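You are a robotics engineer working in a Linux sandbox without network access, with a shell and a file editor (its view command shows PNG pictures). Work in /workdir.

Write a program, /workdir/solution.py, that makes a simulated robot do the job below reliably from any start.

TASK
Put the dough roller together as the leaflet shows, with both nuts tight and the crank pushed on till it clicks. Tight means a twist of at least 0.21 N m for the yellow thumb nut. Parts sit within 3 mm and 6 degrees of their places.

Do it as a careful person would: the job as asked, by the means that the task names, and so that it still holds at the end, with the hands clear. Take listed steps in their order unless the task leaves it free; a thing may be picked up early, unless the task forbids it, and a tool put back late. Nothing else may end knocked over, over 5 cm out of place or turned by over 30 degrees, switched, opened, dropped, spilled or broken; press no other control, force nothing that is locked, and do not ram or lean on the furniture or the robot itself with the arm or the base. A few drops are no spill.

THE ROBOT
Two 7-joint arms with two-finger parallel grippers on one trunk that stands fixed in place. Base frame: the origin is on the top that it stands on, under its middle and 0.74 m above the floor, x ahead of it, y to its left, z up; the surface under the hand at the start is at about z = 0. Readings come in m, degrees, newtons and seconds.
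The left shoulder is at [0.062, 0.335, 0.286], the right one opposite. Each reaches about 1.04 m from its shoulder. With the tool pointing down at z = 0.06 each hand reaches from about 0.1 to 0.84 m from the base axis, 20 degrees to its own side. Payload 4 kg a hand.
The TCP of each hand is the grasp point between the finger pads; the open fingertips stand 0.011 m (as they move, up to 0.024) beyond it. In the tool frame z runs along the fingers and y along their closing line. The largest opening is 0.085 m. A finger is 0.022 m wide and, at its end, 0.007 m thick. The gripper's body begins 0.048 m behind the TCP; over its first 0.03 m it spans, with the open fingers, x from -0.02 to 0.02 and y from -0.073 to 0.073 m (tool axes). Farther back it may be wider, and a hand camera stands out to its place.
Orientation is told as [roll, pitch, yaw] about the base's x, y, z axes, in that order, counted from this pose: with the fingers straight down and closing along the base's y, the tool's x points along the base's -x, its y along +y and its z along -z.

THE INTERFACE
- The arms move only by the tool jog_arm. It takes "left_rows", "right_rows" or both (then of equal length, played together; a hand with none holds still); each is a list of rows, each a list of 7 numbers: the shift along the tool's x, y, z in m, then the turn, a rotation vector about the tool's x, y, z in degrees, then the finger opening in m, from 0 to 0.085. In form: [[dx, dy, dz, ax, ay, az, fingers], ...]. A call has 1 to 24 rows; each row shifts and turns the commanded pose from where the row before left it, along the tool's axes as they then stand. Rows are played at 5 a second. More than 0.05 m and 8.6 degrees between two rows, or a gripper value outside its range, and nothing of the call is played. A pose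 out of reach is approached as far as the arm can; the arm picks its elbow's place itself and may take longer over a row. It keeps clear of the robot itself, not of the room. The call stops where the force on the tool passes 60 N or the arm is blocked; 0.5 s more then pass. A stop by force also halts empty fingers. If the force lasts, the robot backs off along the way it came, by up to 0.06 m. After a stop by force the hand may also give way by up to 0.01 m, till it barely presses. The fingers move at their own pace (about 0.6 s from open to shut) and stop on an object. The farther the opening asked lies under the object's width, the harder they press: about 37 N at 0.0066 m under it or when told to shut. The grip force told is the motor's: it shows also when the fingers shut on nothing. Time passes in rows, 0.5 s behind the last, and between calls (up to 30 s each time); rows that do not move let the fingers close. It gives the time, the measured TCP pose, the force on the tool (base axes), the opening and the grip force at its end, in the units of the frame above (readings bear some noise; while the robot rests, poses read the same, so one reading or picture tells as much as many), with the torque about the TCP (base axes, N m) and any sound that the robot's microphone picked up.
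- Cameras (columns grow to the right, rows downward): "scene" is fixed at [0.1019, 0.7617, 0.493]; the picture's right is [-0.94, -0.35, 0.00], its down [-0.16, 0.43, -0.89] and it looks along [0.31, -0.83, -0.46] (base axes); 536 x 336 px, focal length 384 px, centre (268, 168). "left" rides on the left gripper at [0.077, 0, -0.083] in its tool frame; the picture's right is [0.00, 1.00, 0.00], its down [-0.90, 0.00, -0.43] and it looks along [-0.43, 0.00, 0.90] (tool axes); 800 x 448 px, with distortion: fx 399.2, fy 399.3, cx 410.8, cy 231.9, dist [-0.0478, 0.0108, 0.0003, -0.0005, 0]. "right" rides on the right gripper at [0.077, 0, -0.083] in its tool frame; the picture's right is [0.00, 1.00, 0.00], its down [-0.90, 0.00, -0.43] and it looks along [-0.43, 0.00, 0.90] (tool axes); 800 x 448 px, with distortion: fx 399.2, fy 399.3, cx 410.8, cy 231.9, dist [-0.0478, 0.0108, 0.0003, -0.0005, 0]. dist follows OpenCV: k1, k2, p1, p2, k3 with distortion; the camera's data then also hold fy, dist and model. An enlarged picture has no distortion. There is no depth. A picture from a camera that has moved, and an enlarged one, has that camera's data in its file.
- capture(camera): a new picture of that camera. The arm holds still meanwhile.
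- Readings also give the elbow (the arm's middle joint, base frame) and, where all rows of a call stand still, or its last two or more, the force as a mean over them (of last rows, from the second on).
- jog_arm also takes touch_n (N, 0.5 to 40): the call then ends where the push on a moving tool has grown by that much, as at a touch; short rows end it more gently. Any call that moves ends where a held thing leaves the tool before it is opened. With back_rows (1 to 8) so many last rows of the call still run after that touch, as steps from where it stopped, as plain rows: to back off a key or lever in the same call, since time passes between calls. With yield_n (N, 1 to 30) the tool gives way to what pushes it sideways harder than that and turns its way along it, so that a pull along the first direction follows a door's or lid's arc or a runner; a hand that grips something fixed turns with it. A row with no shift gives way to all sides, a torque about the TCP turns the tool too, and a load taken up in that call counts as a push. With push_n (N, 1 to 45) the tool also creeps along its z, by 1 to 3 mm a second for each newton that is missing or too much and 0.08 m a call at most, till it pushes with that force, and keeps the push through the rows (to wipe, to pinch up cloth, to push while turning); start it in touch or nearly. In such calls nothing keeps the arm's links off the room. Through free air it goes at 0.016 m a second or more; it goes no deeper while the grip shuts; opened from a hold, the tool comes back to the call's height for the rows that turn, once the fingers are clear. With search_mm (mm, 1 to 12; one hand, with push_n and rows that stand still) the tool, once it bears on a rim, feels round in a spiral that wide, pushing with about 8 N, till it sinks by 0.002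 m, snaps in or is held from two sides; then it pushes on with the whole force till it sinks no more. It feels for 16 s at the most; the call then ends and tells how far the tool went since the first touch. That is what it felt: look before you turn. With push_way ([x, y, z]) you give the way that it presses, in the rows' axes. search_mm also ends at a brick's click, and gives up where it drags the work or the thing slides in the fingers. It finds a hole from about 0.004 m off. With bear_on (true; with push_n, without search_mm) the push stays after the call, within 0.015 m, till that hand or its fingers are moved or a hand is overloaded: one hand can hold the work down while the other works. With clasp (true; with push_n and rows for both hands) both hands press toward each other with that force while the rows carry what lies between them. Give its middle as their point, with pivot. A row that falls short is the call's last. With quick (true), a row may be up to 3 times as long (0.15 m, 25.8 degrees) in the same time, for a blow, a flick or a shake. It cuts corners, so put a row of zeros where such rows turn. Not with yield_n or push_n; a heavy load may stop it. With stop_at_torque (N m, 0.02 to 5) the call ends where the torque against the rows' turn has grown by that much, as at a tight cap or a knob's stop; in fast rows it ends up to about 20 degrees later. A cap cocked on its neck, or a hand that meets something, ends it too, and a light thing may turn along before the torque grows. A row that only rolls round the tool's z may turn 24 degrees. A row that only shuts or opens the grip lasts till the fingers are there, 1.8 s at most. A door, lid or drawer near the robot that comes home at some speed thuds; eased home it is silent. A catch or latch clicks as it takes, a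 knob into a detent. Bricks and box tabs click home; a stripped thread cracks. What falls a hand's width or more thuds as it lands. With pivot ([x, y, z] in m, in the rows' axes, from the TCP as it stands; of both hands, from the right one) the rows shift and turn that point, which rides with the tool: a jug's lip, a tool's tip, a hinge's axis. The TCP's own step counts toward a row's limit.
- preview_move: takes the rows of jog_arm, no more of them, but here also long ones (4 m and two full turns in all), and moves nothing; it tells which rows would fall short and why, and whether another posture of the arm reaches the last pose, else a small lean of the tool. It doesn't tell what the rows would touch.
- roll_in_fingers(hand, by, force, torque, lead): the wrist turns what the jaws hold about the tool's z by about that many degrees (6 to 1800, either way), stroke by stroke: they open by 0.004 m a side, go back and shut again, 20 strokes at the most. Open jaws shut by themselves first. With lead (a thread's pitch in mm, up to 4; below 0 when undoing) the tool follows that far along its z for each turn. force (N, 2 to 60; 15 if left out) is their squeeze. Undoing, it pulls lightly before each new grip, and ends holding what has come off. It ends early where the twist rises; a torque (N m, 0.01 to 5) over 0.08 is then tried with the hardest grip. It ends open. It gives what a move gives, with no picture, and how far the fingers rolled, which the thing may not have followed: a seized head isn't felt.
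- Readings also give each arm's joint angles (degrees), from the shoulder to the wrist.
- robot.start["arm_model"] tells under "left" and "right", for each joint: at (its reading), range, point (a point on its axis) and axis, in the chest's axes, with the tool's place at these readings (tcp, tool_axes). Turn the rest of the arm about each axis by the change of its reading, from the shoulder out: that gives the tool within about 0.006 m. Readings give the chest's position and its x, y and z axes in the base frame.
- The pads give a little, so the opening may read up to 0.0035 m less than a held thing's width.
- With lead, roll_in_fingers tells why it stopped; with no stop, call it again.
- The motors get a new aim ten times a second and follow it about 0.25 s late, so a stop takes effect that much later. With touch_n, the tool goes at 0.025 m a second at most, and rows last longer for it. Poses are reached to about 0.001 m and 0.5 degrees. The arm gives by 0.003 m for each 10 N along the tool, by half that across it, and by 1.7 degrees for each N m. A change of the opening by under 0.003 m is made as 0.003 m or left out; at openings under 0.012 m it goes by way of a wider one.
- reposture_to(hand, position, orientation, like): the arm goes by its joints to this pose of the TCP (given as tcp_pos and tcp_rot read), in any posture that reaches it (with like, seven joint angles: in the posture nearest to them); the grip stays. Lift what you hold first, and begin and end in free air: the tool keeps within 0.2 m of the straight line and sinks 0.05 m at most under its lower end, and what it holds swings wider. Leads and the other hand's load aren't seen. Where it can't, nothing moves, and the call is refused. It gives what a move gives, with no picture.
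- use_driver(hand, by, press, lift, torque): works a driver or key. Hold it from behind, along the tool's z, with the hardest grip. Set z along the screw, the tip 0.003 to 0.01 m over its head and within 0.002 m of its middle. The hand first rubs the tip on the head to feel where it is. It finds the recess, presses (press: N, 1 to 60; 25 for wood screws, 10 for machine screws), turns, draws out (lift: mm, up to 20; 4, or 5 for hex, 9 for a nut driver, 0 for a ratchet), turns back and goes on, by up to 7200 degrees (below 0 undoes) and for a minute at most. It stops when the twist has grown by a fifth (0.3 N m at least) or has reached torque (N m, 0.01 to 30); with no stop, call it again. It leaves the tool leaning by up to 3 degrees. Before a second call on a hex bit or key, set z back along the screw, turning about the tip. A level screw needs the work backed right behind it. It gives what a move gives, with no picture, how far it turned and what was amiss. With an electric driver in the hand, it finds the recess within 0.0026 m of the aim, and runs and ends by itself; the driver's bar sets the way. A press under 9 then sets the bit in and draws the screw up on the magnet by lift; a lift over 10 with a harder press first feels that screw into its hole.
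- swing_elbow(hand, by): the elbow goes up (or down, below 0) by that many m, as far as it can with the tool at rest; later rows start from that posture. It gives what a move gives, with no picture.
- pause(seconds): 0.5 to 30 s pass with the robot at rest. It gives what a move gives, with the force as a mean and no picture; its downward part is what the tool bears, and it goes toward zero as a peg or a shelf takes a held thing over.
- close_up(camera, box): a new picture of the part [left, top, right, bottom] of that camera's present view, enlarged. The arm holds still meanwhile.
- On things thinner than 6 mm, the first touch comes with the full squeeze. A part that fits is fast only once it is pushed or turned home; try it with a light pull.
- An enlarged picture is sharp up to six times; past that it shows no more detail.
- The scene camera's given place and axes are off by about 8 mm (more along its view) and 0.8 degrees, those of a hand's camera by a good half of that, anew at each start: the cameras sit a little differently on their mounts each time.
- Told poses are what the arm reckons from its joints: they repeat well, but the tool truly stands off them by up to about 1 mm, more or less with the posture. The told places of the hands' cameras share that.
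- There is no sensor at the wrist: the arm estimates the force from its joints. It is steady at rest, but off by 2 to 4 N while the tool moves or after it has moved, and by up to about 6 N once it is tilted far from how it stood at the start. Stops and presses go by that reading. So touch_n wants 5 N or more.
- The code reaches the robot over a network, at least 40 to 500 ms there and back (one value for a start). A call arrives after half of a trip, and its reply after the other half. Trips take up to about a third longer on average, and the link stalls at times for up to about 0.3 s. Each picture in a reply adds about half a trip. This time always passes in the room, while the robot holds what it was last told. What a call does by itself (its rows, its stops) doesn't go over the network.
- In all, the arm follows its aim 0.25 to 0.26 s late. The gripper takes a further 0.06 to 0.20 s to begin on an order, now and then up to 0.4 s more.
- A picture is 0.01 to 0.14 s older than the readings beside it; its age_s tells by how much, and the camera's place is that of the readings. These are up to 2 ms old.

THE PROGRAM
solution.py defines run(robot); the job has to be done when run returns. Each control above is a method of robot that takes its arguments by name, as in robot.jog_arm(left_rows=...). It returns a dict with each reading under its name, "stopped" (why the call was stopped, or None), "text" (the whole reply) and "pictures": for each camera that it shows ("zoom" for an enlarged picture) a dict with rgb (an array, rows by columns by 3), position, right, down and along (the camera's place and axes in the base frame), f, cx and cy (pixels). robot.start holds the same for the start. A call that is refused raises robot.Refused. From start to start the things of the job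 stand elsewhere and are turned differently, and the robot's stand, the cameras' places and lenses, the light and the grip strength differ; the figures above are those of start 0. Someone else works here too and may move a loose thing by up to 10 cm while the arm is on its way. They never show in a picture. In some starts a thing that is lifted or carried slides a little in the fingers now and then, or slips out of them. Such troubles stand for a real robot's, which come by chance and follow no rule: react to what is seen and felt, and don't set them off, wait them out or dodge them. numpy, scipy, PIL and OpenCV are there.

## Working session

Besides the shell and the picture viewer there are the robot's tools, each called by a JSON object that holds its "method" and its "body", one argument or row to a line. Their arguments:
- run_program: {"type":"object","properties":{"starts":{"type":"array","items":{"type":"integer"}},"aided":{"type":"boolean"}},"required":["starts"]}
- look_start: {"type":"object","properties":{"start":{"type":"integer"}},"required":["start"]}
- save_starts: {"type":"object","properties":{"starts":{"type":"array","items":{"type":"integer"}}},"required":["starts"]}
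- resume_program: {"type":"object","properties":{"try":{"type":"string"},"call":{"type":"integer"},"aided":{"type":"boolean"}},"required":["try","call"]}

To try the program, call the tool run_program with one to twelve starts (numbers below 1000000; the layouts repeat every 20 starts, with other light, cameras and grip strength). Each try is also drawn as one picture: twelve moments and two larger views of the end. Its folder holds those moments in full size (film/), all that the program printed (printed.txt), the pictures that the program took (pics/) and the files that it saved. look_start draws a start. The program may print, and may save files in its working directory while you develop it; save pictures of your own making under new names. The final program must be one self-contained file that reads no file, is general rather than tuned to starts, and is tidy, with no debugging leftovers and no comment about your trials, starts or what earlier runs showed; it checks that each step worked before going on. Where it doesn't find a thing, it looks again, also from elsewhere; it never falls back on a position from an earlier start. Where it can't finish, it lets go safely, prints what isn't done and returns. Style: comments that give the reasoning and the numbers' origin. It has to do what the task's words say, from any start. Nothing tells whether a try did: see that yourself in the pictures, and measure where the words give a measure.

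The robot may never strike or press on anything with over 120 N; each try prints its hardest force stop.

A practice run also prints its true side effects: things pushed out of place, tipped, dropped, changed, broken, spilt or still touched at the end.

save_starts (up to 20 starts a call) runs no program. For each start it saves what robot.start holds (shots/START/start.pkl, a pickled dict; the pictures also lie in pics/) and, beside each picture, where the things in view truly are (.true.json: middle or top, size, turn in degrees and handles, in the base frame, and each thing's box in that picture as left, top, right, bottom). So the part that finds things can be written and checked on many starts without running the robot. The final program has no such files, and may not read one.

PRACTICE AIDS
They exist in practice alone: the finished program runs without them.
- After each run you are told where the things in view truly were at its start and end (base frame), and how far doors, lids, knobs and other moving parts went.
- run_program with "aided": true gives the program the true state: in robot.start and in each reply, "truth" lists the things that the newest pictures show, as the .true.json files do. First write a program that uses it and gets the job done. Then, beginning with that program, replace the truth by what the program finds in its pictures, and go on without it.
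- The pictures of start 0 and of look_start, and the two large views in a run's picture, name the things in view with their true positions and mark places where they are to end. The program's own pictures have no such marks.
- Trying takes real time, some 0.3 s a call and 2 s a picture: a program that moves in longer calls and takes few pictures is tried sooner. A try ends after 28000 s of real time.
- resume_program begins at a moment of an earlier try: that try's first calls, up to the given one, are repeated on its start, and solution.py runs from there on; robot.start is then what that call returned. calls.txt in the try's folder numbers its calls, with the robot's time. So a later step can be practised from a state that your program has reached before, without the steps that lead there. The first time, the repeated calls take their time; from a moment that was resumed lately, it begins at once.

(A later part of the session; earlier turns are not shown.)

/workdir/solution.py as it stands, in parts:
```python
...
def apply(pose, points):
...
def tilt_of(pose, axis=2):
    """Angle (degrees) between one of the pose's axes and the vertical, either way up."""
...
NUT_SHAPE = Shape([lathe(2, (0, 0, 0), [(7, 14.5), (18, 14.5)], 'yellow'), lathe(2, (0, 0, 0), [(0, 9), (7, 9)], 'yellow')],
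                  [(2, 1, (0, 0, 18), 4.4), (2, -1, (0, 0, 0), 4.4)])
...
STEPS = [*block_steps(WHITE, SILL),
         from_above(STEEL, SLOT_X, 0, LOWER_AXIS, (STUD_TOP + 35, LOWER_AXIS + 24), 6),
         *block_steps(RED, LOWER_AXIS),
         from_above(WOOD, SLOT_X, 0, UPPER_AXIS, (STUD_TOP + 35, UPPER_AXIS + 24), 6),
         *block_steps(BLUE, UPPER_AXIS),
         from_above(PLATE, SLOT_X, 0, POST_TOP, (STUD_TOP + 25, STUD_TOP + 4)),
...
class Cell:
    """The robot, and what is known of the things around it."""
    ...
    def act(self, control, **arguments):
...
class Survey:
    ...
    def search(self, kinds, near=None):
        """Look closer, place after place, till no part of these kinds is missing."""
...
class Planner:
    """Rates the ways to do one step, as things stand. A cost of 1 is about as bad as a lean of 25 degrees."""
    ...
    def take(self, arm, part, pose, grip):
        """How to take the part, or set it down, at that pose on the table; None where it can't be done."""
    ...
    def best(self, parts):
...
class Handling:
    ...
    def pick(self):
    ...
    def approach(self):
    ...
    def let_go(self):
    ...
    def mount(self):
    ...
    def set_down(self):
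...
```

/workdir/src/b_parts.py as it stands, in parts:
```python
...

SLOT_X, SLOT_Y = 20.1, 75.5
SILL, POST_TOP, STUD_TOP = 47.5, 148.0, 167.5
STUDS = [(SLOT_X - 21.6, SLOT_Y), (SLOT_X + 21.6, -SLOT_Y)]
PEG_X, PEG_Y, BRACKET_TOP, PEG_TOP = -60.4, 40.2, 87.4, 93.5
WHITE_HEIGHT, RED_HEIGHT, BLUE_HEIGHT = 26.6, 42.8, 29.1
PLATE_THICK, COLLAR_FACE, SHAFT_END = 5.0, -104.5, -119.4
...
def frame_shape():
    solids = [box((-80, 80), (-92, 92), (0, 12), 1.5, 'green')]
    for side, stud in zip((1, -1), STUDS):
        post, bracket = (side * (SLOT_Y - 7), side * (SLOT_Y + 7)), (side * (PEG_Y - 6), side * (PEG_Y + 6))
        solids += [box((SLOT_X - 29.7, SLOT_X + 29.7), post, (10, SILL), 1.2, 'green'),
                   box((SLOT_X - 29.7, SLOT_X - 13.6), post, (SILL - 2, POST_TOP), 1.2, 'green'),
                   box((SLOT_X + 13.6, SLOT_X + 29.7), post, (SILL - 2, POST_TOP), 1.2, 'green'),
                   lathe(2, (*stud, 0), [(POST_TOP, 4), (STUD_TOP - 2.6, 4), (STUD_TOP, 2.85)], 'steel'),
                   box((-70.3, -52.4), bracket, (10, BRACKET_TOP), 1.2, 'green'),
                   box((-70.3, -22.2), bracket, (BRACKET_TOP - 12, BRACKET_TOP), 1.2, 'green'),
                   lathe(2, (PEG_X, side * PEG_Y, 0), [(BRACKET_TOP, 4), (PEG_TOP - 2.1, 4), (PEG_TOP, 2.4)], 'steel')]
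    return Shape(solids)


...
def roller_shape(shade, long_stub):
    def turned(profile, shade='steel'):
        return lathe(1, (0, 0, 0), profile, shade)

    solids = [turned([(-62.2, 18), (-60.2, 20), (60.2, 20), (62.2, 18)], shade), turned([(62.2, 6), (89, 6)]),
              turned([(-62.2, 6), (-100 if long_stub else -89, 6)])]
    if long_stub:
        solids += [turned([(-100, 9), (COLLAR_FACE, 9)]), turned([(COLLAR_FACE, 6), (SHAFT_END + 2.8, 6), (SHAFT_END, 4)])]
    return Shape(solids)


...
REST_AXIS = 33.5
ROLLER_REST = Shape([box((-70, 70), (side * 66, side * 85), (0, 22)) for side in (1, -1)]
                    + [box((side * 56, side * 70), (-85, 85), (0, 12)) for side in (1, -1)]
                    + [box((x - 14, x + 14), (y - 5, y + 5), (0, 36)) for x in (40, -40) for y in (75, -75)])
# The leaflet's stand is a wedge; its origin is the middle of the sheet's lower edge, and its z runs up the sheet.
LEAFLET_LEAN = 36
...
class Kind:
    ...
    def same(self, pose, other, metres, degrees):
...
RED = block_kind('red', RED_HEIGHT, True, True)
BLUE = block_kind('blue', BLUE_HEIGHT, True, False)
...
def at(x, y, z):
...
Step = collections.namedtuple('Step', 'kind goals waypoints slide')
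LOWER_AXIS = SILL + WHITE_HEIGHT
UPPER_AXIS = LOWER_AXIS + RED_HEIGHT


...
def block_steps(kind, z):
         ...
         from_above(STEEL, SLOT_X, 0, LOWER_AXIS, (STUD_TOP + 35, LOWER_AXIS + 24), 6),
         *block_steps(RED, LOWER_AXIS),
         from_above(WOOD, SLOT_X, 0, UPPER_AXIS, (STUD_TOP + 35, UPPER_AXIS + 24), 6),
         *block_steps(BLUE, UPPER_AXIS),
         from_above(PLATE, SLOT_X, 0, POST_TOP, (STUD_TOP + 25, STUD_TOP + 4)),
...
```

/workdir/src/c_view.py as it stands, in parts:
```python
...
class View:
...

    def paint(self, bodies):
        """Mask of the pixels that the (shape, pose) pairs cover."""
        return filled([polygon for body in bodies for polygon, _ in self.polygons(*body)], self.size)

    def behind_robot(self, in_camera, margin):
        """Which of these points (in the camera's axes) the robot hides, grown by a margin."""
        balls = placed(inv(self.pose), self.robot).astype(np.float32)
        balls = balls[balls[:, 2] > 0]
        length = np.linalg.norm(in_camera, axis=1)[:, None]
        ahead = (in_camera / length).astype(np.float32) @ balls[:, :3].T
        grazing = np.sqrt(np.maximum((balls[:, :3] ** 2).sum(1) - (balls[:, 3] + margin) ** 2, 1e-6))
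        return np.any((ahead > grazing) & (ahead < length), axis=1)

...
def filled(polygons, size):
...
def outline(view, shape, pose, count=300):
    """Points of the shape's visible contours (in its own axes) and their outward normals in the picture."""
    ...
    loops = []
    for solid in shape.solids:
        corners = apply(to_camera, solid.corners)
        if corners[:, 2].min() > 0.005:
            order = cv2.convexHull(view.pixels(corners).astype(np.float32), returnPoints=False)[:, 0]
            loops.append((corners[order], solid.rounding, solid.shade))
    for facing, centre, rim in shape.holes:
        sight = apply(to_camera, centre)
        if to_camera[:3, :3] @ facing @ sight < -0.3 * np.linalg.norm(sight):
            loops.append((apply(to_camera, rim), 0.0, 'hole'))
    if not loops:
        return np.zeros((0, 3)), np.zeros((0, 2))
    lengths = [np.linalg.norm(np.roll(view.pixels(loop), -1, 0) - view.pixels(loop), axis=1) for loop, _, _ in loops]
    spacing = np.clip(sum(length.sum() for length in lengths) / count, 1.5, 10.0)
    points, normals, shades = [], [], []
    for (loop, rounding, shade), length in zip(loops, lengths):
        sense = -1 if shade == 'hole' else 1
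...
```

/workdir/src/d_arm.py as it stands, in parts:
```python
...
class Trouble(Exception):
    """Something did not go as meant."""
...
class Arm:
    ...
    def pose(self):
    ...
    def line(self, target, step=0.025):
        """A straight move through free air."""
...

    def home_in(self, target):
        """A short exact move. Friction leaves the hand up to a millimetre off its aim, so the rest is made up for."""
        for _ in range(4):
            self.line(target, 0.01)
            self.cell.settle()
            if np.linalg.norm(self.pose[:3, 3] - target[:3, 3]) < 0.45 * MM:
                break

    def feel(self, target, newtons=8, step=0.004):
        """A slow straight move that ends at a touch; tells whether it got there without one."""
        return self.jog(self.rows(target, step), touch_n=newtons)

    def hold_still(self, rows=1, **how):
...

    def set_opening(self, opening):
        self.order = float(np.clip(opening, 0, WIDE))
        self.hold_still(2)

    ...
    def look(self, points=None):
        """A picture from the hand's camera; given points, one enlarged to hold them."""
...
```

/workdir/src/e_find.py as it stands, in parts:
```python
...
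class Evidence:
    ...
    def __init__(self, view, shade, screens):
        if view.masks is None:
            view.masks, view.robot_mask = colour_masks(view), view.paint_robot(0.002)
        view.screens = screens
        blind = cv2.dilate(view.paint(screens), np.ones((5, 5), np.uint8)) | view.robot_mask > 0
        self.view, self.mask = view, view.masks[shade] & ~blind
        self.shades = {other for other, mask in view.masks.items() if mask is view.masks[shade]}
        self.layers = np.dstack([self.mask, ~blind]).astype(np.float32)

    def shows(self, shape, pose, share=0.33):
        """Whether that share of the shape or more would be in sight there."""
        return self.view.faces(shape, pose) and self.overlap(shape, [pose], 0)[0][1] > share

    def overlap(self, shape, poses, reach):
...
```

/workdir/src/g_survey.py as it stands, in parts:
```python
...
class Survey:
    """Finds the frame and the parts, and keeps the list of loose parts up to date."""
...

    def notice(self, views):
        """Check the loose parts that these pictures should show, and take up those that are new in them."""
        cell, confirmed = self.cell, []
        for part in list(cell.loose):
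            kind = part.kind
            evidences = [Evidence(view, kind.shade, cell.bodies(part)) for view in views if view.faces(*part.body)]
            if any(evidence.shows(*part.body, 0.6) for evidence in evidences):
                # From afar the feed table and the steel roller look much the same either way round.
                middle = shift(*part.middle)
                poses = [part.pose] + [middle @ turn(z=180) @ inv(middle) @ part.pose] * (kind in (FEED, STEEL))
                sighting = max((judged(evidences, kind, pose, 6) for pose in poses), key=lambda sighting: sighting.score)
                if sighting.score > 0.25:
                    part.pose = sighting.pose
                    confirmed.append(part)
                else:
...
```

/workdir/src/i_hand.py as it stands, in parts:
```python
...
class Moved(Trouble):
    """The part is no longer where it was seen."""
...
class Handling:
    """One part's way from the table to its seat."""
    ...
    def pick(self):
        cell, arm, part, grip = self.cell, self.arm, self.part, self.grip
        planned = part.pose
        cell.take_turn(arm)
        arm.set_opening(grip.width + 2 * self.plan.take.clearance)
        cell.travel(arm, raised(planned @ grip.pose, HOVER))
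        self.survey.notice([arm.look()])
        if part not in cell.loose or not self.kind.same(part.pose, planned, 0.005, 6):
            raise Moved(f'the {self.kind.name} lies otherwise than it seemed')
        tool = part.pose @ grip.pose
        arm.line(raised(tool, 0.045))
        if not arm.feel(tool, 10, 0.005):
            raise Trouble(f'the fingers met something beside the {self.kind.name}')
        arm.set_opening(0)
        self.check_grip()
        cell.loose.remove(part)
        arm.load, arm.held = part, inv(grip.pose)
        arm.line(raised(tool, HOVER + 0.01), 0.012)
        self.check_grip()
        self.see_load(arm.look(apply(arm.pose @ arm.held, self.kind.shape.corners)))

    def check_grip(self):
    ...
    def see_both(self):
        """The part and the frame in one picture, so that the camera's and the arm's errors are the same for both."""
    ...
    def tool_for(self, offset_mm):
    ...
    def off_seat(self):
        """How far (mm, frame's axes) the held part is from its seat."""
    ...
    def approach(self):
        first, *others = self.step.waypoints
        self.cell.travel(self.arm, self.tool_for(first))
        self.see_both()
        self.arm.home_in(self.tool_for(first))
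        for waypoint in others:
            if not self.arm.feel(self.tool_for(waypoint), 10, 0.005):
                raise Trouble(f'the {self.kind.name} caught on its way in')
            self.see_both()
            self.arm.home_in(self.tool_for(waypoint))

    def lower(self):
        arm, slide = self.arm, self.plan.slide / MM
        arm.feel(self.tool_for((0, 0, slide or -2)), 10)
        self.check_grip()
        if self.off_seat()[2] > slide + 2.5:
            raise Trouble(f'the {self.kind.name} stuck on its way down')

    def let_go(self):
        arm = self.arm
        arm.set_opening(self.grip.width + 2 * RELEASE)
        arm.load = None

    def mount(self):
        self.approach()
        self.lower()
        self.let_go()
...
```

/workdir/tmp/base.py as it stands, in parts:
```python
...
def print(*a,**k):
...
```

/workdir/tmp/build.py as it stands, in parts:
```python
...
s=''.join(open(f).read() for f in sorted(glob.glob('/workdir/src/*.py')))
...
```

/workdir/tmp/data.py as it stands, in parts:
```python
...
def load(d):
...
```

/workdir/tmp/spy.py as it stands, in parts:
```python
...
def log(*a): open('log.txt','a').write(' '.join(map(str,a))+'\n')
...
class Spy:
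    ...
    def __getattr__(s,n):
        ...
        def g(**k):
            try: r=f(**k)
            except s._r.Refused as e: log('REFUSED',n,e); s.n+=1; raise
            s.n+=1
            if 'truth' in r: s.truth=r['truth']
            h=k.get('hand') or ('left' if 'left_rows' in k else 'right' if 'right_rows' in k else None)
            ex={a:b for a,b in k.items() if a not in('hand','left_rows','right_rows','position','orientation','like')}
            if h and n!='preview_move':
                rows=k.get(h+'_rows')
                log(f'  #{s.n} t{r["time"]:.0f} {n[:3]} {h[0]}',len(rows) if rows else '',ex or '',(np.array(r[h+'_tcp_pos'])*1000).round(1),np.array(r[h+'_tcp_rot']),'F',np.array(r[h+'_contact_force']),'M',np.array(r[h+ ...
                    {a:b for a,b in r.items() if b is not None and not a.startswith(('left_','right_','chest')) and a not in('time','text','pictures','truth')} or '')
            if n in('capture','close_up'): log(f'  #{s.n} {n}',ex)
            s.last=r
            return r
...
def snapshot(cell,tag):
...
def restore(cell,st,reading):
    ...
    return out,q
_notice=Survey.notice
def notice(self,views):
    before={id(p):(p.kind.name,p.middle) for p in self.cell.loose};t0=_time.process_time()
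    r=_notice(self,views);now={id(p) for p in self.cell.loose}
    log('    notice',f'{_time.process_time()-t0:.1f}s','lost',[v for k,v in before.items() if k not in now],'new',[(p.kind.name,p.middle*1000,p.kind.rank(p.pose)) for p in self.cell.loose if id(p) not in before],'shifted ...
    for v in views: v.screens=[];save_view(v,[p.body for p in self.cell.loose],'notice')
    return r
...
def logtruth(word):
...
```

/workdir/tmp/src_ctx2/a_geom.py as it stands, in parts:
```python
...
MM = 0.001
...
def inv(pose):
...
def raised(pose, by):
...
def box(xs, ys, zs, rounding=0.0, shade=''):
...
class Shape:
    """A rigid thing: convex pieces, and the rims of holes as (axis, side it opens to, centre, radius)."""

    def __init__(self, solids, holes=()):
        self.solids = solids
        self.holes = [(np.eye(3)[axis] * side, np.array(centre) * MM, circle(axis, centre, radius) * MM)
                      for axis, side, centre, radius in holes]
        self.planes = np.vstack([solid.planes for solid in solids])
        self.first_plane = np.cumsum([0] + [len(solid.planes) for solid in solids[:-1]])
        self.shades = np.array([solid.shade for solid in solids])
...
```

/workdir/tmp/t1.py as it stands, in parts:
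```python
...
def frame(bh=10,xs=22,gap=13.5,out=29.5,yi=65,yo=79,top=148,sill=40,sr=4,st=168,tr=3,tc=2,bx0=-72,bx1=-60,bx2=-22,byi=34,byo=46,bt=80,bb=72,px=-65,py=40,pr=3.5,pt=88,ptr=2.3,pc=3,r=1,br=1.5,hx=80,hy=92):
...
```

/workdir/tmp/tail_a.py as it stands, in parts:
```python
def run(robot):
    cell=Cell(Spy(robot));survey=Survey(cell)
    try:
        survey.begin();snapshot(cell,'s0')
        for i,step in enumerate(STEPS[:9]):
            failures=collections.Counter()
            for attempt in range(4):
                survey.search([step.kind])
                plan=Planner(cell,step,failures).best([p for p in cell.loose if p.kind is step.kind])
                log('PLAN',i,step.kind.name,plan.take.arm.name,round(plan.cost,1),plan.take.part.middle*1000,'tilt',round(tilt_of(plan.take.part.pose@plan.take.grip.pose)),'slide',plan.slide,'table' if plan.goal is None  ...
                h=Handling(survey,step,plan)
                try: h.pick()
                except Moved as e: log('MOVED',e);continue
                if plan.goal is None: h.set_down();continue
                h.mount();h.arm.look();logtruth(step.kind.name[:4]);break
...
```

```bash
cd /workdir; cat > tmp/ed.py <<'E'
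def sub(f,a,b,n=1):
    f='/workdir/'+f;s=open(f).read(); assert a in s,(f,a); open(f,'w').write(s.replace(a,b,n))
def between(f,a,b,new):
    f='/workdir/'+f;s=open(f).read();i=s.index(a);j=s.index(b,i) if b else len(s);open(f,'w').write(s[:i]+new+s[j:])
E
python3 - <<'E'
import sys;sys.path.insert(0,'tmp')
from ed import *
f='src/b_parts.py'
sub(f,'SLOT_X, SLOT_Y = 20.1, 75.5','SLOT_X, SLOT_Y = 20.0, 75.4')
sub(f,'= 47.5, 148.0, 167.5','= 50.0, 150.0, 168.5')
sub(f,'40.2, 87.4, 93.5','40.2, 89.5, 95.5')
sub(f,'(-92, 92), (0, 12), 1.5','(-92, 92), (1, 14), 1.5')
sub(f,'''LOWER_AXIS = SILL + WHITE_HEIGHT
UPPER_AXIS = LOWER_AXIS + RED_HEIGHT
''','''WHITE_TOP = SILL + WHITE_HEIGHT
RED_TOP = WHITE_TOP + RED_HEIGHT
# A shaft of 6 mm radius lies in a notch 6.5 mm deep.
LOWER_AXIS, UPPER_AXIS = WHITE_TOP - 0.5, RED_TOP - 0.5
''')
sub(f,'block_steps(RED, LOWER_AXIS)','block_steps(RED, WHITE_TOP)')
sub(f,'block_steps(BLUE, UPPER_AXIS)','block_steps(BLUE, RED_TOP)')
sub(f,'''(SHAFT_END, 4)])]
    return Shape(solids)''','''(SHAFT_END, 4)])]
    # A steel end face mirrors the table, so its rim shows more clearly than its outline.
    return Shape(solids, [(1, side, (0, side * 62.2, 0), 18) for side in (1, -1)])''')
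sub(f,'and the rims of holes as','and the rims of holes and end faces as')
E
python3 - <<'E'
import sys;sys.path.insert(0,'tmp')
from ed import *
sub('src/a_geom.py','and the rims of holes as','and the rims of holes and end faces as')
sub('src/c_view.py','< -0.3 * np.linalg.norm(sight)','< -0.08 * np.linalg.norm(sight)')
between('src/b_parts.py','ROLLER_REST = ','# The leaflet\'s stand','''ROLLER_REST = Shape([box((-70, 70), (side * 66, side * 85), (0, 22), 0, 'wood') for side in (1, -1)]
                    + [box((side * 56, side * 70), (-85, 85), (0, 12), 0, 'wood') for side in (1, -1)]
                    + [box((x - 14, x + 14), (y - 5, y + 5), (0, 36), 0, 'wood') for x in (40, -40) for y in (75, -75)])
''')
between('src/c_view.py','    def paint(self, bodies)','    def behind_robot','''    def paint(self, bodies, shades):
        """Masks of the pixels that the (shape, pose) pairs cover: with any piece, and with one of these shades."""
        polygons = [each for body in bodies for each in self.polygons(*body)]
        return (filled([polygon for polygon, _ in polygons], self.size),
                filled([polygon for polygon, shade in polygons if shade in shades], self.size))

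''')
between('src/e_find.py','        blind = cv2.dilate(view.paint','        self.layers','''        self.shades = {other for other, mask in view.masks.items() if mask is view.masks[shade]}
        # The shade counts even over a known thing, unless that thing may have the same shade.
        covered, alike = (cv2.dilate(mask, np.ones((5, 5), np.uint8)) | view.robot_mask > 0
                          for mask in view.paint(screens, self.shades | {''}))
        self.view, self.mask = view, view.masks[shade] & ~alike
        blind = covered & ~self.mask
''')
f='src/d_arm.py'
between(f,'    def home_in','    def feel','''    def home_in(self, target):
        """A short exact move. Friction leaves the hand up to a millimetre off its aim, so the rest is made up for."""
        for _ in range(4):
            if np.linalg.norm(self.pose[:3, 3] - target[:3, 3]) < 0.55 * MM:
                break
            self.line(target, 0.01)

''')
sub(f,'''    def set_opening''','''    def work_in(self, way, newtons):
        """Push along that way (base axes) and feel round in a spiral till what is held sinks in."""
        self.hold_still(push_n=newtons, search_mm=3, push_way=(way @ self.pose[:3, :3]).tolist())

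    def set_opening''')
f='src/i_hand.py'
sub(f,'''        arm.set_opening(0)
''','''        self.survey.notice([arm.look()], 0.3)
        if part not in cell.loose or not self.kind.same(part.pose, tool @ inv(grip.pose), 0.004, 6):
            raise Moved(f'the {self.kind.name} is no longer between the fingers')
        arm.set_opening(0)
''')
sub(f,'''        self.see_both()
        self.arm.home_in(self.tool_for(first))
''','''        self.see_both()
        self.arm.line(self.tool_for(first), 0.01)
''')
between(f,'    def lower(self)','    def let_go','''    def lower(self):
        """The clearances are about as small as the arm's errors, so a part may catch on a rim and need feeling in."""
        arm, slide = self.arm, self.plan.slide / MM
        for _ in range(3):
            arm.feel(self.tool_for((0, 0, slide or -2)), 10)
            self.check_grip()
            if self.off_seat()[2] < slide + 2:
                return
            arm.work_in(-Z, 10)
            self.check_grip()
            if self.off_seat()[2] < slide + 2:
                return
        raise Trouble(f'the {self.kind.name} stuck on its way down')

''')
f='src/g_survey.py'
sub(f,'def notice(self, views):','def notice(self, views, share=0.6):')
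sub(f,'shows(*part.body, 0.6)','shows(*part.body, share)')
f='tmp/spy.py'
sub(f,'def notice(self,views):','def notice(self,views,*a):');sub(f,'_notice(self,views)','_notice(self,views,*a)')
sub(f,"            if n in('capture'","""            if 'search_mm' in k or n=='roll_in_fingers' or 'sound' in r['text'].lower(): log('     TEXT',[l for l in r['text'].split('\\n') if not l.startswith(('left_','right_','chest','time')) and 'joints allow' not in l])
            if n in('capture'""")
sub(f,"{a:b for a,b in r.items() if b is not None and not a.startswith(('left_','right_','chest')) and a not in('time','text','pictures','truth')} or '')","{a:b for a,b in r.items() if b is not None and not a.startswith(('left','right','chest','stopped ')) and a not in('time','text','pictures','truth')} or '')")
sub(f,"_notice=Survey.notice","""_judged=judged
def judged(ev,kind,pose,reach):
    r=_judged(ev,kind,pose,reach)
    if reach==6: JUDGED.append(f'{kind.name[:5]}:{r.score:.2f}')
    return r
JUDGED=[]
_notice=Survey.notice""")
sub(f,"f'{_time.process_time()-t0:.1f}s',","f'{_time.process_time()-t0:.1f}s',[JUDGED.pop(0) for _ in list(JUDGED)],")
sub('tmp/tail_a.py',"def run(robot):","""_lower=Handling.lower
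def lower(self):
    if SPY.start['left_tcp_pos'][0]*1e4%2>=1 or True:
        a=np.radians(SPY.n*77);o=np.array(self.step.waypoints[-1])+[1.6*np.cos(a),1.6*np.sin(a),0];log('INJECT',o)
        keep=self.frame;self.frame=keep@at(o[0],o[1],0);self.arm.line(self.tool_for(self.step.waypoints[-1]))
    _lower(self)
    self.frame=self.arm.pose@self.arm.held@inv(self.plan.goal);self.frame[2,3]=keep[2,3]
Handling.lower=lower
def run(robot):""")
sub('tmp/tail_a.py',"log('MOVED',e);continue","log('MOVED',e);h.arm.line(raised(h.arm.pose,.07));continue")
E
grep -n "LOWER_AXIS, UPPER\|end face" src/*.py | head; python3 tmp/data.py | cut -c1-200 | head -8; python3 tmp/build.py tmp/spy.py tmp/tail_a.py; python3 -c "import solution"
```

```text
src/a_geom.py:119:    """A rigid thing: convex pieces, and the rims of holes and end faces as (axis, side it opens to, centre, radius)."""
src/b_parts.py:50:    # A steel end face mirrors the table, so its rim shows more clearly than its outline.
src/b_parts.py:213:LOWER_AXIS, UPPER_AXIS = WHITE_TOP - 0.5, RED_TOP - 0.5
23 left q [0.79 0.79 0.79 0.81 0.73] mount [-0.1 -1.4  1.6] [-0.3   0.07 -0.34] 1.0005 place [-0.1 -0.3  0.2] [ 0.    0.09 -0.03] [0.3 0.3 0.3 0.1 0.6] 0.5
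23 right q [0.79 0.79 0.78 0.81] mount [-2.8 -0.  -8.2] [-0.02 -0.17 -0.16] 1.0 place [ 0.4 -1.5 -0.1] [-0.13  0.    0.14] [0.4 0.3 0.2 0.5] 0.4
25 left q [0.81 0.82 0.82 0.83 0.79] mount [-6.   3.2 -8.3] [-0.2  -0.3   0.01] 1.0006 place [-0.2  0.8 -0.1] [0.05 0.1  0.05] [0.1 0.2 0.2 0.3 0.3] 0.4
25 right q [0.8  0.83 0.83 0.81 0.75] mount [0.5 4.6 0.2] [ 0.09 -0.25 -0.14] 1.0004 place [-0.1 -0.9  0.1] [-0.12  0.13  0.12] [0.2 0.4 0.2 0.2 0.5] 0.3
27 left q [0.77 0.79 0.79 0.81 0.75] mount [-3.   2.6 -2.7] [-0.58  0.12  0.36] 1.0013 place [-0.7 -0.   0.1] [0.03 0.08 0.06] [0.1 0.3 0.1 0.2 0.5] 0.4
27 right q [0.78 0.77 0.74 0.78] mount [4.8 0.3 6.1] [-0.09  0.44 -0.12] 1.0022 place [-0.6  0.2  0.3] [0.05 0.01 0.2 ] [0.3 0.2 0.2 0.2] 0.3
31 left q [0.65 0.7  0.74 0.69 0.71] mount [-2.7 -0.6 -8.5] [-0.61 -0.1   0.24] 0.9999 place [0.6 0.2 0. ] [ 0.07 -0.02 -0.06] [0.3 0.1 0.5 0.2 0.4] 0.4
31 right q [0.79 0.81 0.78 0.79 0.78] mount [-4.8 -2.4  6.2] [-0.3  -0.14  0.04] 1.002 place [0.9 0.3 0.4] [ 0.03 -0.01  0.11] [0.4 0.1 0.3 0.4 0.3] 0.5Traceback (most recent call last):
  File "<stdin>", line 21, in <module>
  File "/workdir/tmp/ed.py", line 2, in sub
    f='/workdir/'+f;s=open(f).read(); assert a in s,(f,a); open(f,'w').write(s.replace(a,b,n))
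                                             ^^^^^^
AssertionError: ('/workdir/src/b_parts.py', 'and the rims of holes as')
```

{"method": "run_program", "body": {
  "starts": [0,19,12],
  "aided": true
}}

```text
start 0: the program ran to its end; ended at 479 s after 270 calls; force stops 0; side effects: none; picture: runs/012_start0/film.png
truly, at the start (base frame, m): white bearing block middle [0.478, 0.048, 0.013], turned 60.0 degrees; white bearing block middle [0.141, -0.175, 0.013], turned 20.0 degrees; red bearing block middle [0.195, 0.188, 0.021], turned -136.0 degrees; red bearing block middle [0.42, -0.23, 0.021], turned -102.0 degrees; blue bearing block middle [0.274, 0.334, 0.015], turned 27.0 degrees; blue bearing block middle [0.419, -0.515, 0.015], turned 158.0 degrees; steel roller middle [0.403, 0.21, 0.034], turned 13.0 degrees; wooden roller middle [0.478, 0.242, 0.034], turned 13.0 degrees; top plate middle [0.298, -0.367, 0.015], turned 10.0 degrees; feed table middle [0.469, -0.094, 0.013], turned -115.0 degrees; crank middle [0.556, -0.252, 0.012], turned -9.0 degrees; yellow thumb nut middle [0.491, -0.495, 0.009], turned 108.0 degrees; yellow thumb nut middle [0.48, -0.222, 0.009], turned -86.0 degrees; dough roller frame middle [0.315, -0.04, 0.084], turned -90.0 degrees; roller rest middle [0.439, 0.233, 0.018], turned -77.0 degrees; leaflet middle [0.648, 0.027, 0.133], turned -89.0 degrees
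truly, at the end (base frame, m): white bearing block middle [0.335, 0.035, 0.063], turned 91.0 degrees; red bearing block middle [0.335, -0.116, 0.098], turned 90.0 degrees; red bearing block middle [0.335, 0.035, 0.098], turned -90.0 degrees; blue bearing block middle [0.274, 0.334, 0.015], turned 27.0 degrees; blue bearing block middle [0.552, -0.454, 0.012], turned 50.0 degrees; steel roller middle [0.334, -0.057, 0.076], turned 2.0 degrees; wooden roller middle [0.335, -0.039, 0.119], turned 170.0 degrees; top plate middle [0.298, -0.367, 0.015], turned 10.0 degrees; feed table middle [0.469, -0.094, 0.013], turned -115.0 degrees; crank middle [0.556, -0.252, 0.012], turned -9.0 degrees; yellow thumb nut middle [0.491, -0.495, 0.009], turned 108.0 degrees; yellow thumb nut middle [0.48, -0.222, 0.009], turned -86.0 degrees; dough roller frame middle [0.315, -0.04, 0.084], turned -90.0 degrees

start 19: the program ran to its end; ended at 313 s after 156 calls; force stops 0; side effects: none; picture: runs/012_start19/film.png
truly, at the start (base frame, m): white bearing block middle [0.232, 0.204, 0.013], turned 104.0 degrees; white bearing block middle [0.482, 0.212, 0.013], turned 172.0 degrees; red bearing block middle [0.142, 0.227, 0.021], turned -175.0 degrees; red bearing block middle [0.379, -0.269, 0.021], turned 169.0 degrees; blue bearing block middle [0.234, 0.266, 0.015], turned 8.0 degrees; blue bearing block middle [0.173, -0.005, 0.015], turned 102.0 degrees; steel roller middle [0.377, 0.361, 0.034], turned -22.0 degrees; wooden roller middle [0.457, 0.344, 0.034], turned -22.0 degrees; top plate middle [0.228, -0.196, 0.015], turned -11.0 degrees; feed table middle [0.413, -0.155, 0.013], turned -107.0 degrees; crank middle [0.597, -0.214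, 0.012], turned 35.0 degrees; yellow thumb nut middle [0.284, -0.078, 0.009], turned 111.0 degrees; yellow thumb nut middle [0.595, -0.335, 0.009], turned -13.0 degrees; dough roller frame middle [0.315, 0.06, 0.084], turned -90.0 degrees; leaflet middle [0.645, 0.063, 0.133], turned -90.0 degrees; roller rest middle [0.42, 0.36, 0.018], turned -112.0 degrees
truly, at the end (base frame, m): white bearing block middle [0.335, -0.016, 0.063], turned 90.0 degrees; white bearing block middle [0.335, 0.136, 0.063], turned -90.0 degrees; red bearing block middle [0.142, 0.227, 0.021], turned -175.0 degrees; red bearing block middle [0.37, -0.257, 0.012], turned 96.0 degrees; blue bearing block middle [0.234, 0.266, 0.015], turned 8.0 degrees; blue bearing block middle [0.173, -0.005, 0.015], turned 102.0 degrees; steel roller middle [0.334, 0.043, 0.076], turned 3.0 degrees; wooden roller middle [0.457, 0.344, 0.034], turned -23.0 degrees; top plate middle [0.228, -0.196, 0.015], turned -11.0 degrees; feed table middle [0.413, -0.155, 0.013], turned -107.0 degrees; crank middle [0.597, -0.214, 0.012], turned 35.0 degrees; yellow thumb nut middle [0.284, -0.078, 0.009], turned 111.0 degrees; yellow thumb nut middle [0.595, -0.335, 0.009], turned -13.0 degrees; dough roller frame middle [0.315, 0.06, 0.084], turned -90.0 degrees; leaflet middle [0.645, 0.063, 0.133], turned -90.0 degrees; roller rest middle [0.42, 0.36, 0.018], turned -112.0 degrees

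start 12: the program ran to its end; ended at 559 s after 326 calls; force stops 0; side effects: none; picture: runs/012_start12/film.png
truly, at the start (base frame, m): white bearing block middle [0.245, 0.151, 0.013], turned -29.0 degrees; white bearing block middle [0.448, -0.459, 0.013], turned -14.0 degrees; red bearing block middle [0.23, 0.377, 0.021], turned 26.0 degrees; red bearing block middle [0.238, -0.229, 0.021], turned -109.0 degrees; blue bearing block middle [0.187, -0.091, 0.015], turned -125.0 degrees; blue bearing block middle [0.294, -0.228, 0.015], turned 16.0 degrees; steel roller middle [0.379, 0.229, 0.034], turned 11.0 degrees; wooden roller middle [0.455, 0.259, 0.034], turned 11.0 degrees; top plate middle [0.249, -0.441, 0.015], turned -159.0 degrees; feed table middle [0.461, -0.225, 0.013], turned -138.0 degrees; crank middle [0.533, -0.369, 0.012], turned -1.0 degrees; yellow thumb nut middle [0.103, -0.146, 0.009], turned -149.0 degrees; yellow thumb nut middle [0.313, -0.319, 0.009], turned 164.0 degrees; leaflet middle [0.647, -0.053, 0.133], turned -91.0 degrees; roller rest middle [0.416, 0.251, 0.018], turned -79.0 degrees; dough roller frame middle [0.315, -0.04, 0.084], turned -90.0 degrees
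truly, at the end (base frame, m): white bearing block middle [0.334, -0.115, 0.063], turned -90.0 degrees; white bearing block middle [0.335, 0.035, 0.063], turned 90.0 degrees; red bearing block middle [0.335, -0.115, 0.098], turned 90.0 degrees; red bearing block middle [0.335, 0.035, 0.098], turned -90.0 degrees; blue bearing block middle [0.334, 0.035, 0.134], turned -90.0 degrees; blue bearing block middle [0.335, -0.115, 0.134], turned 90.0 degrees; steel roller middle [0.334, -0.055, 0.076], turned 1.0 degrees; wooden roller middle [0.335, -0.039, 0.119], turned 180.0 degrees; top plate middle [0.336, -0.041, 0.165], turned 90.0 degrees; feed table middle [0.461, -0.225, 0.013], turned -138.0 degrees; yellow thumb nut middle [0.103, -0.146, 0.009], turned -149.0 degrees; yellow thumb nut middle [0.313, -0.319, 0.009], turned 164.0 degrees; dough roller frame middle [0.315, -0.04, 0.084], turned -90.0 degrees; leaflet middle [0.647, -0.053, 0.133], turned -91.0 degrees; roller rest middle [0.417, 0.252, 0.018], turned -79.0 degrees
```

```bash
cd /workdir; echo 0; sed -n '/PLAN 6/,/Traceback/p' runs/012_start0/log.txt | tmp/cl 260; echo 19;  sed -n '/PLAN 3/,/Traceback/p' runs/012_start19/log.txt | tmp/cl 260; echo; grep -h -B2 -A3 search_mm runs/012_start*/log.txt | tmp/cl 330 | head -50
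```

```text
0
PLAN 6 blue block right 1.5 [419.7 -515.5 14.55] tilt 0 slide 0.01 
 #257 t456 rep l [300. 470.1 400.1] [0.1 0.1 179.9] F [0.4 -0.7 -0.5] M [0.2 -0.02 -0.01] w 48.3 0.1 
 #258 t457 jog r 2 [299.7 -469.6 400. ] [-0.2 0.1 -179.8] F [0.7 0.4 0.9] M [-0.04 0.03 -0.05] w 43.5 0.0 
 #259 t464 rep r [419.3 -515.3 107.6] [0.2 0.1 68.8] F [0.6 -0.7 1.4] M [0.18 -0.03 0.2 ] w 43.5 0.1 
 #261 capture {'camera': 'right'}
 notice 0.4s ['blue :0.90', 'thumb:0.57', 'top p:0.37'] lost [] new [] shifted [('top plate', array([1.94, -2.23, 0. ]))]
 #262 t467 jog r 1 [418.5 -516. 83.3] [0. -0.1 68.8] F [1.4 -0.6 1.1] M [0.08 0.03 0.07] w 43.5 0.1 
 #263 t469 jog r 10 {'touch_n': 10} [419.6 -515.2 38.5] [0. -0.2 68.3] F [-0.7 -0.8 1. ] M [0.18 -0.25 0.14] w 43.5 0.1 
 #265 capture {'camera': 'right'}
 notice 0.2s ['blue :0.84'] lost [] new [] shifted []
 #266 t473 jog r 2 [419.5 -515.2 38.5] [-0.1 -0.2 68.3] F [-0.7 -0.8 1.2] M [0.18 -0.25 0.14] w 23.7 36.7 
 #267 t475 jog r 7 [419.8 -515.4 118.7] [0.1 0.2 68.8] F [-1.3 -1.1 1.2] M [0.26 -0.31 0.05] w 23.7 37.1 
 #269 close_up {'camera': 'right', 'box': [298, 241, 525, 368]}
 fit see_load blue block q 0.79 moved [-0.4 -0.84 0.57] [-0.15 -0.12 0.07]
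 #270 t479 rep r [475.1 -393.5 140. ] [0.2 0.3 94.1] F [0.7 -1.7 0.8] M [0.3 0.07 -0.03] w 0.0 28.1 {'stopped': 'stopped (right hand): the held thing left the tool; the commanded pose is now the measured one'}
Traceback (most recent call last):
19
PLAN 3 red block right 0.9 [380.03 -268.27 21.4 ] tilt 0 slide 0.0 
 #146 t293 rep l [299.8 469.6 400.3] [0.3 0. 179.9] F [1.1 0.2 -1.3] M [0.19 0.13 -0.15] w 48.3 0.1 
 #147 t294 jog r 2 [300.1 -440. 399.8] [0. 0. 179.9] F [-1.8 -1.1 1.2] M [0.2 -0.21 -0.12] w 44.0 0.0 
 #148 t302 rep r [379.6 -268.1 121.5] [0.1 0.1 79. ] F [1.8 -0.4 2.2] M [0.17 0.32 -0.07] w 44.0 0.1 
 #150 capture {'camera': 'right'}
 notice 0.2s ['feed :0.61', 'feed :0.49', 'red b:0.86', 'top p:0.63', 'crank:0.47'] lost [] new [] shifted []
 #151 t305 jog r 1 [379.5 -268. 97. ] [0.2 0. 79.1] F [1. -0.9 3.1] M [0.19 0.2 -0.15] w 44.0 0.2 
 #152 t307 jog r 10 {'touch_n': 10} [381.2 -268.6 51.7] [0.1 0. 79.6] F [-0.3 -1.2 0.9] M [0.23 -0.01 -0.02] w 44.0 0.0 
 #154 capture {'camera': 'right'}
 notice 0.3s ['feed :0.12', 'feed :0.13', 'red b:0.78', 'top p:0.40'] lost [('feed table', array([0.41, -0.15, 0.01]))] new [] shifted []
 #155 t311 jog r 2 [381.5 -268.5 51.8] [-0.5 0. 79.6] F [2.1 0.7 0.7] M [-0.05 0.33 0. ] w 23.7 33.4 
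 #156 t313 jog r 7 [380.6 -268.9 114.5] [0.1 0. 79.6] F [0.2 -0.1 2. ] M [0.01 0.14 -0.14] w 0.0 23.6 {'stopped': 'stopped in row 6 (right hand): the held thing left the tool; the commanded pose is now the measured one'}
Traceback (most recent call last):

 #319 t544 jog r 1 [336.8 -42.5 203.6] [0.2 -19.8 89.8] F [-0.5 2.6 -2.1] M [-0.39 -0.27 -0.17] w 14.1 31.7 
 #320 t546 jog r 7 {'touch_n': 10} [336.2 -43.4 195.6] [0.1 -20.1 89.5] F [0.2 1. -1.4] M [-0.26 -0.09 -0.07] w 14.1 32.0 TOUCH5
 #321 t554 jog r 1 {'push_n': 10, 'search_mm': 3, 'push_way': [0.34365969458561607, -0.0016390278364329658, 0.9390928217727322]} [335.6 -43.8 183.3] [0. -19.5 90.4] F [-0.1 2.4 -2.4] M [-0.15 -0.14 -0.09] w 14.1 31.9 {'stopped': 'stopped in row 1 (right hand): it sank and bears again, or is held from two sides; the commanded pos
 TEXT ['the right tool went since the first touch: [-0.0002, -0.0012, -0.005]', 'stopped in row 1 (right hand): it sank and bears again, or is held from two sides; the commanded pose is now the measured one']
 #322 t555 jog r 2 [335.6 -43.8 183.3] [0.1 -19.5 90.4] F [0.3 1.7 -1.7] M [-0.25 -0.13 -0.08] w 21.7 0.1 
 #323 t556 jog r 2 [335.6 -43.2 204.6] [0. -19.5 90.5] F [0.9 4. -2.8] M [-0.35 0. -0.16] w 21.7 0.1 
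--
 #74 t163 jog l 1 [333. 133.3 189.7] [0.1 1.1 -179.8] F [1.2 0.3 0.5] M [0.07 0.32 0. ] w 23.2 32.6 
 #75 t165 jog l 21 {'touch_n': 10} [333.4 133.9 183.1] [0. 1.1 -179.9] F [1.1 1.3 -0.7] M [0.04 0.21 -0.05] w 23.2 32.5 TOUCH4
 #76 t174 jog l 1 {'push_n': 10, 'search_mm': 3, 'push_way': [-0.019197442399689665, 0.0, 0.9998157121216441]} [334.6 135.3 102.4] [1.6 -0.2 -179.2] F [0.1 0.6 0.8] M [0.2 -0.11 -0.08] w 23.2 32.6 {'the left tool went since the first touch': [0.0011, 0.0014, -0.0806]}
 TEXT ['the left tool went since the first touch: [0.0011, 0.0014, -0.0806]']
 #77 t175 jog l 2 [334.6 135.3 102.4] [2. 0.1 -179.2] F [0.3 -0.5 0.4] M [0.23 0.04 -0.05] w 31.7 0.1 
 #78 t178 jog l 8 [337.1 137.8 187.6] [1.7 -0.2 -179.2] F [0.5 0.9 1.3] M [-0.05 0.16 -0.02] w 31.7 0.1 
```

```bash
cd /workdir; cat > tmp/build.py <<'E'
import glob,sys,pickle,base64
a=sys.argv[1:]
s=''.join(open(f).read() for f in sorted(glob.glob('/workdir/src/*.py')))
st=None
if a and a[0]=='-r':
    with open(a[1]+'/states.pkl','rb') as f:
        while True:
            tag,st=pickle.load(f)
            if tag==a[2]:break
    print('resume at call',st['n']);a=a[3:]
for f in a: s+='\n\n'+open(f).read()
if a: s+='\nSTATE='+(f'pickle.loads(base64.b64decode({base64.b64encode(pickle.dumps(st))!r}))' if st else 'None')+'\n'
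open('/workdir/solution.py','w').write(s)
E
cat > tmp/tail_b.py <<'E'
def getready(survey,step):
    cell=survey.cell;failures=collections.Counter()
    for attempt in range(4):
        survey.search([step.kind])
        plan=Planner(cell,step,failures).best([p for p in cell.loose if p.kind is step.kind])
        log('PLAN',step.kind.name,plan.take.arm.name,round(plan.cost,1),plan.take.part.middle*1000,'tilt',round(tilt_of(plan.take.part.pose@plan.take.grip.pose)),'slide',plan.slide,'table' if plan.goal is None else '')
        h=Handling(survey,step,plan)
        try: h.pick()
        except Moved as e: log('MOVED',e);h.arm.line(raised(h.arm.pose,.07));continue
        if plan.goal is None: h.set_down();continue
        return h
def run(robot):
    cell=Cell(Spy(robot,STATE['n'],STATE['start']));restore(cell,STATE,robot.start);survey=Survey(cell)
    try:
        for i in(9,10):
            h=getready(survey,STEPS[i]);a=h.arm
            h.approach();snapshot(cell,f'n{i}')
            a.feel(h.tool_for((0,0,0)),8);log('OFF',h.off_seat())
            a.look();logtruth('nut')
            for k in range(4):
                r=cell.act('roll_in_fingers',hand=a.name,by=1800 if i==10 else 720,lead=1.25,torque=0.3);a.order=a.opening
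                log('OFF',h.off_seat());a.look(apply(cell.frame@h.plan.goal,NUT_SHAPE.corners*2));logtruth('nut')
                if r['stopped']:break
            h.let_go();h.part.pose=cell.frame@h.plan.goal;cell.mounted.append(h.part);a.line(raised(a.pose,.05))
            snapshot(cell,f's{i+1}')
        h=getready(survey,STEPS[11]);h.mount();h.arm.look();logtruth('feed');snapshot(cell,'s12')
    except Exception: log(traceback.format_exc())
E
python3 tmp/build.py -r runs/012_start12 s9 tmp/spy.py tmp/tail_b.py; tail -3 runs/012_start12/calls.txt; head -3 runs/012_start12/calls.txt
```

```text
resume at call 326
324 557.1 s jog_arm
325 558.8 s pause
326 558.9 s capture
1 1.8 s jog_arm
2 3.1 s jog_arm
3 10.8 s reposture_to
```

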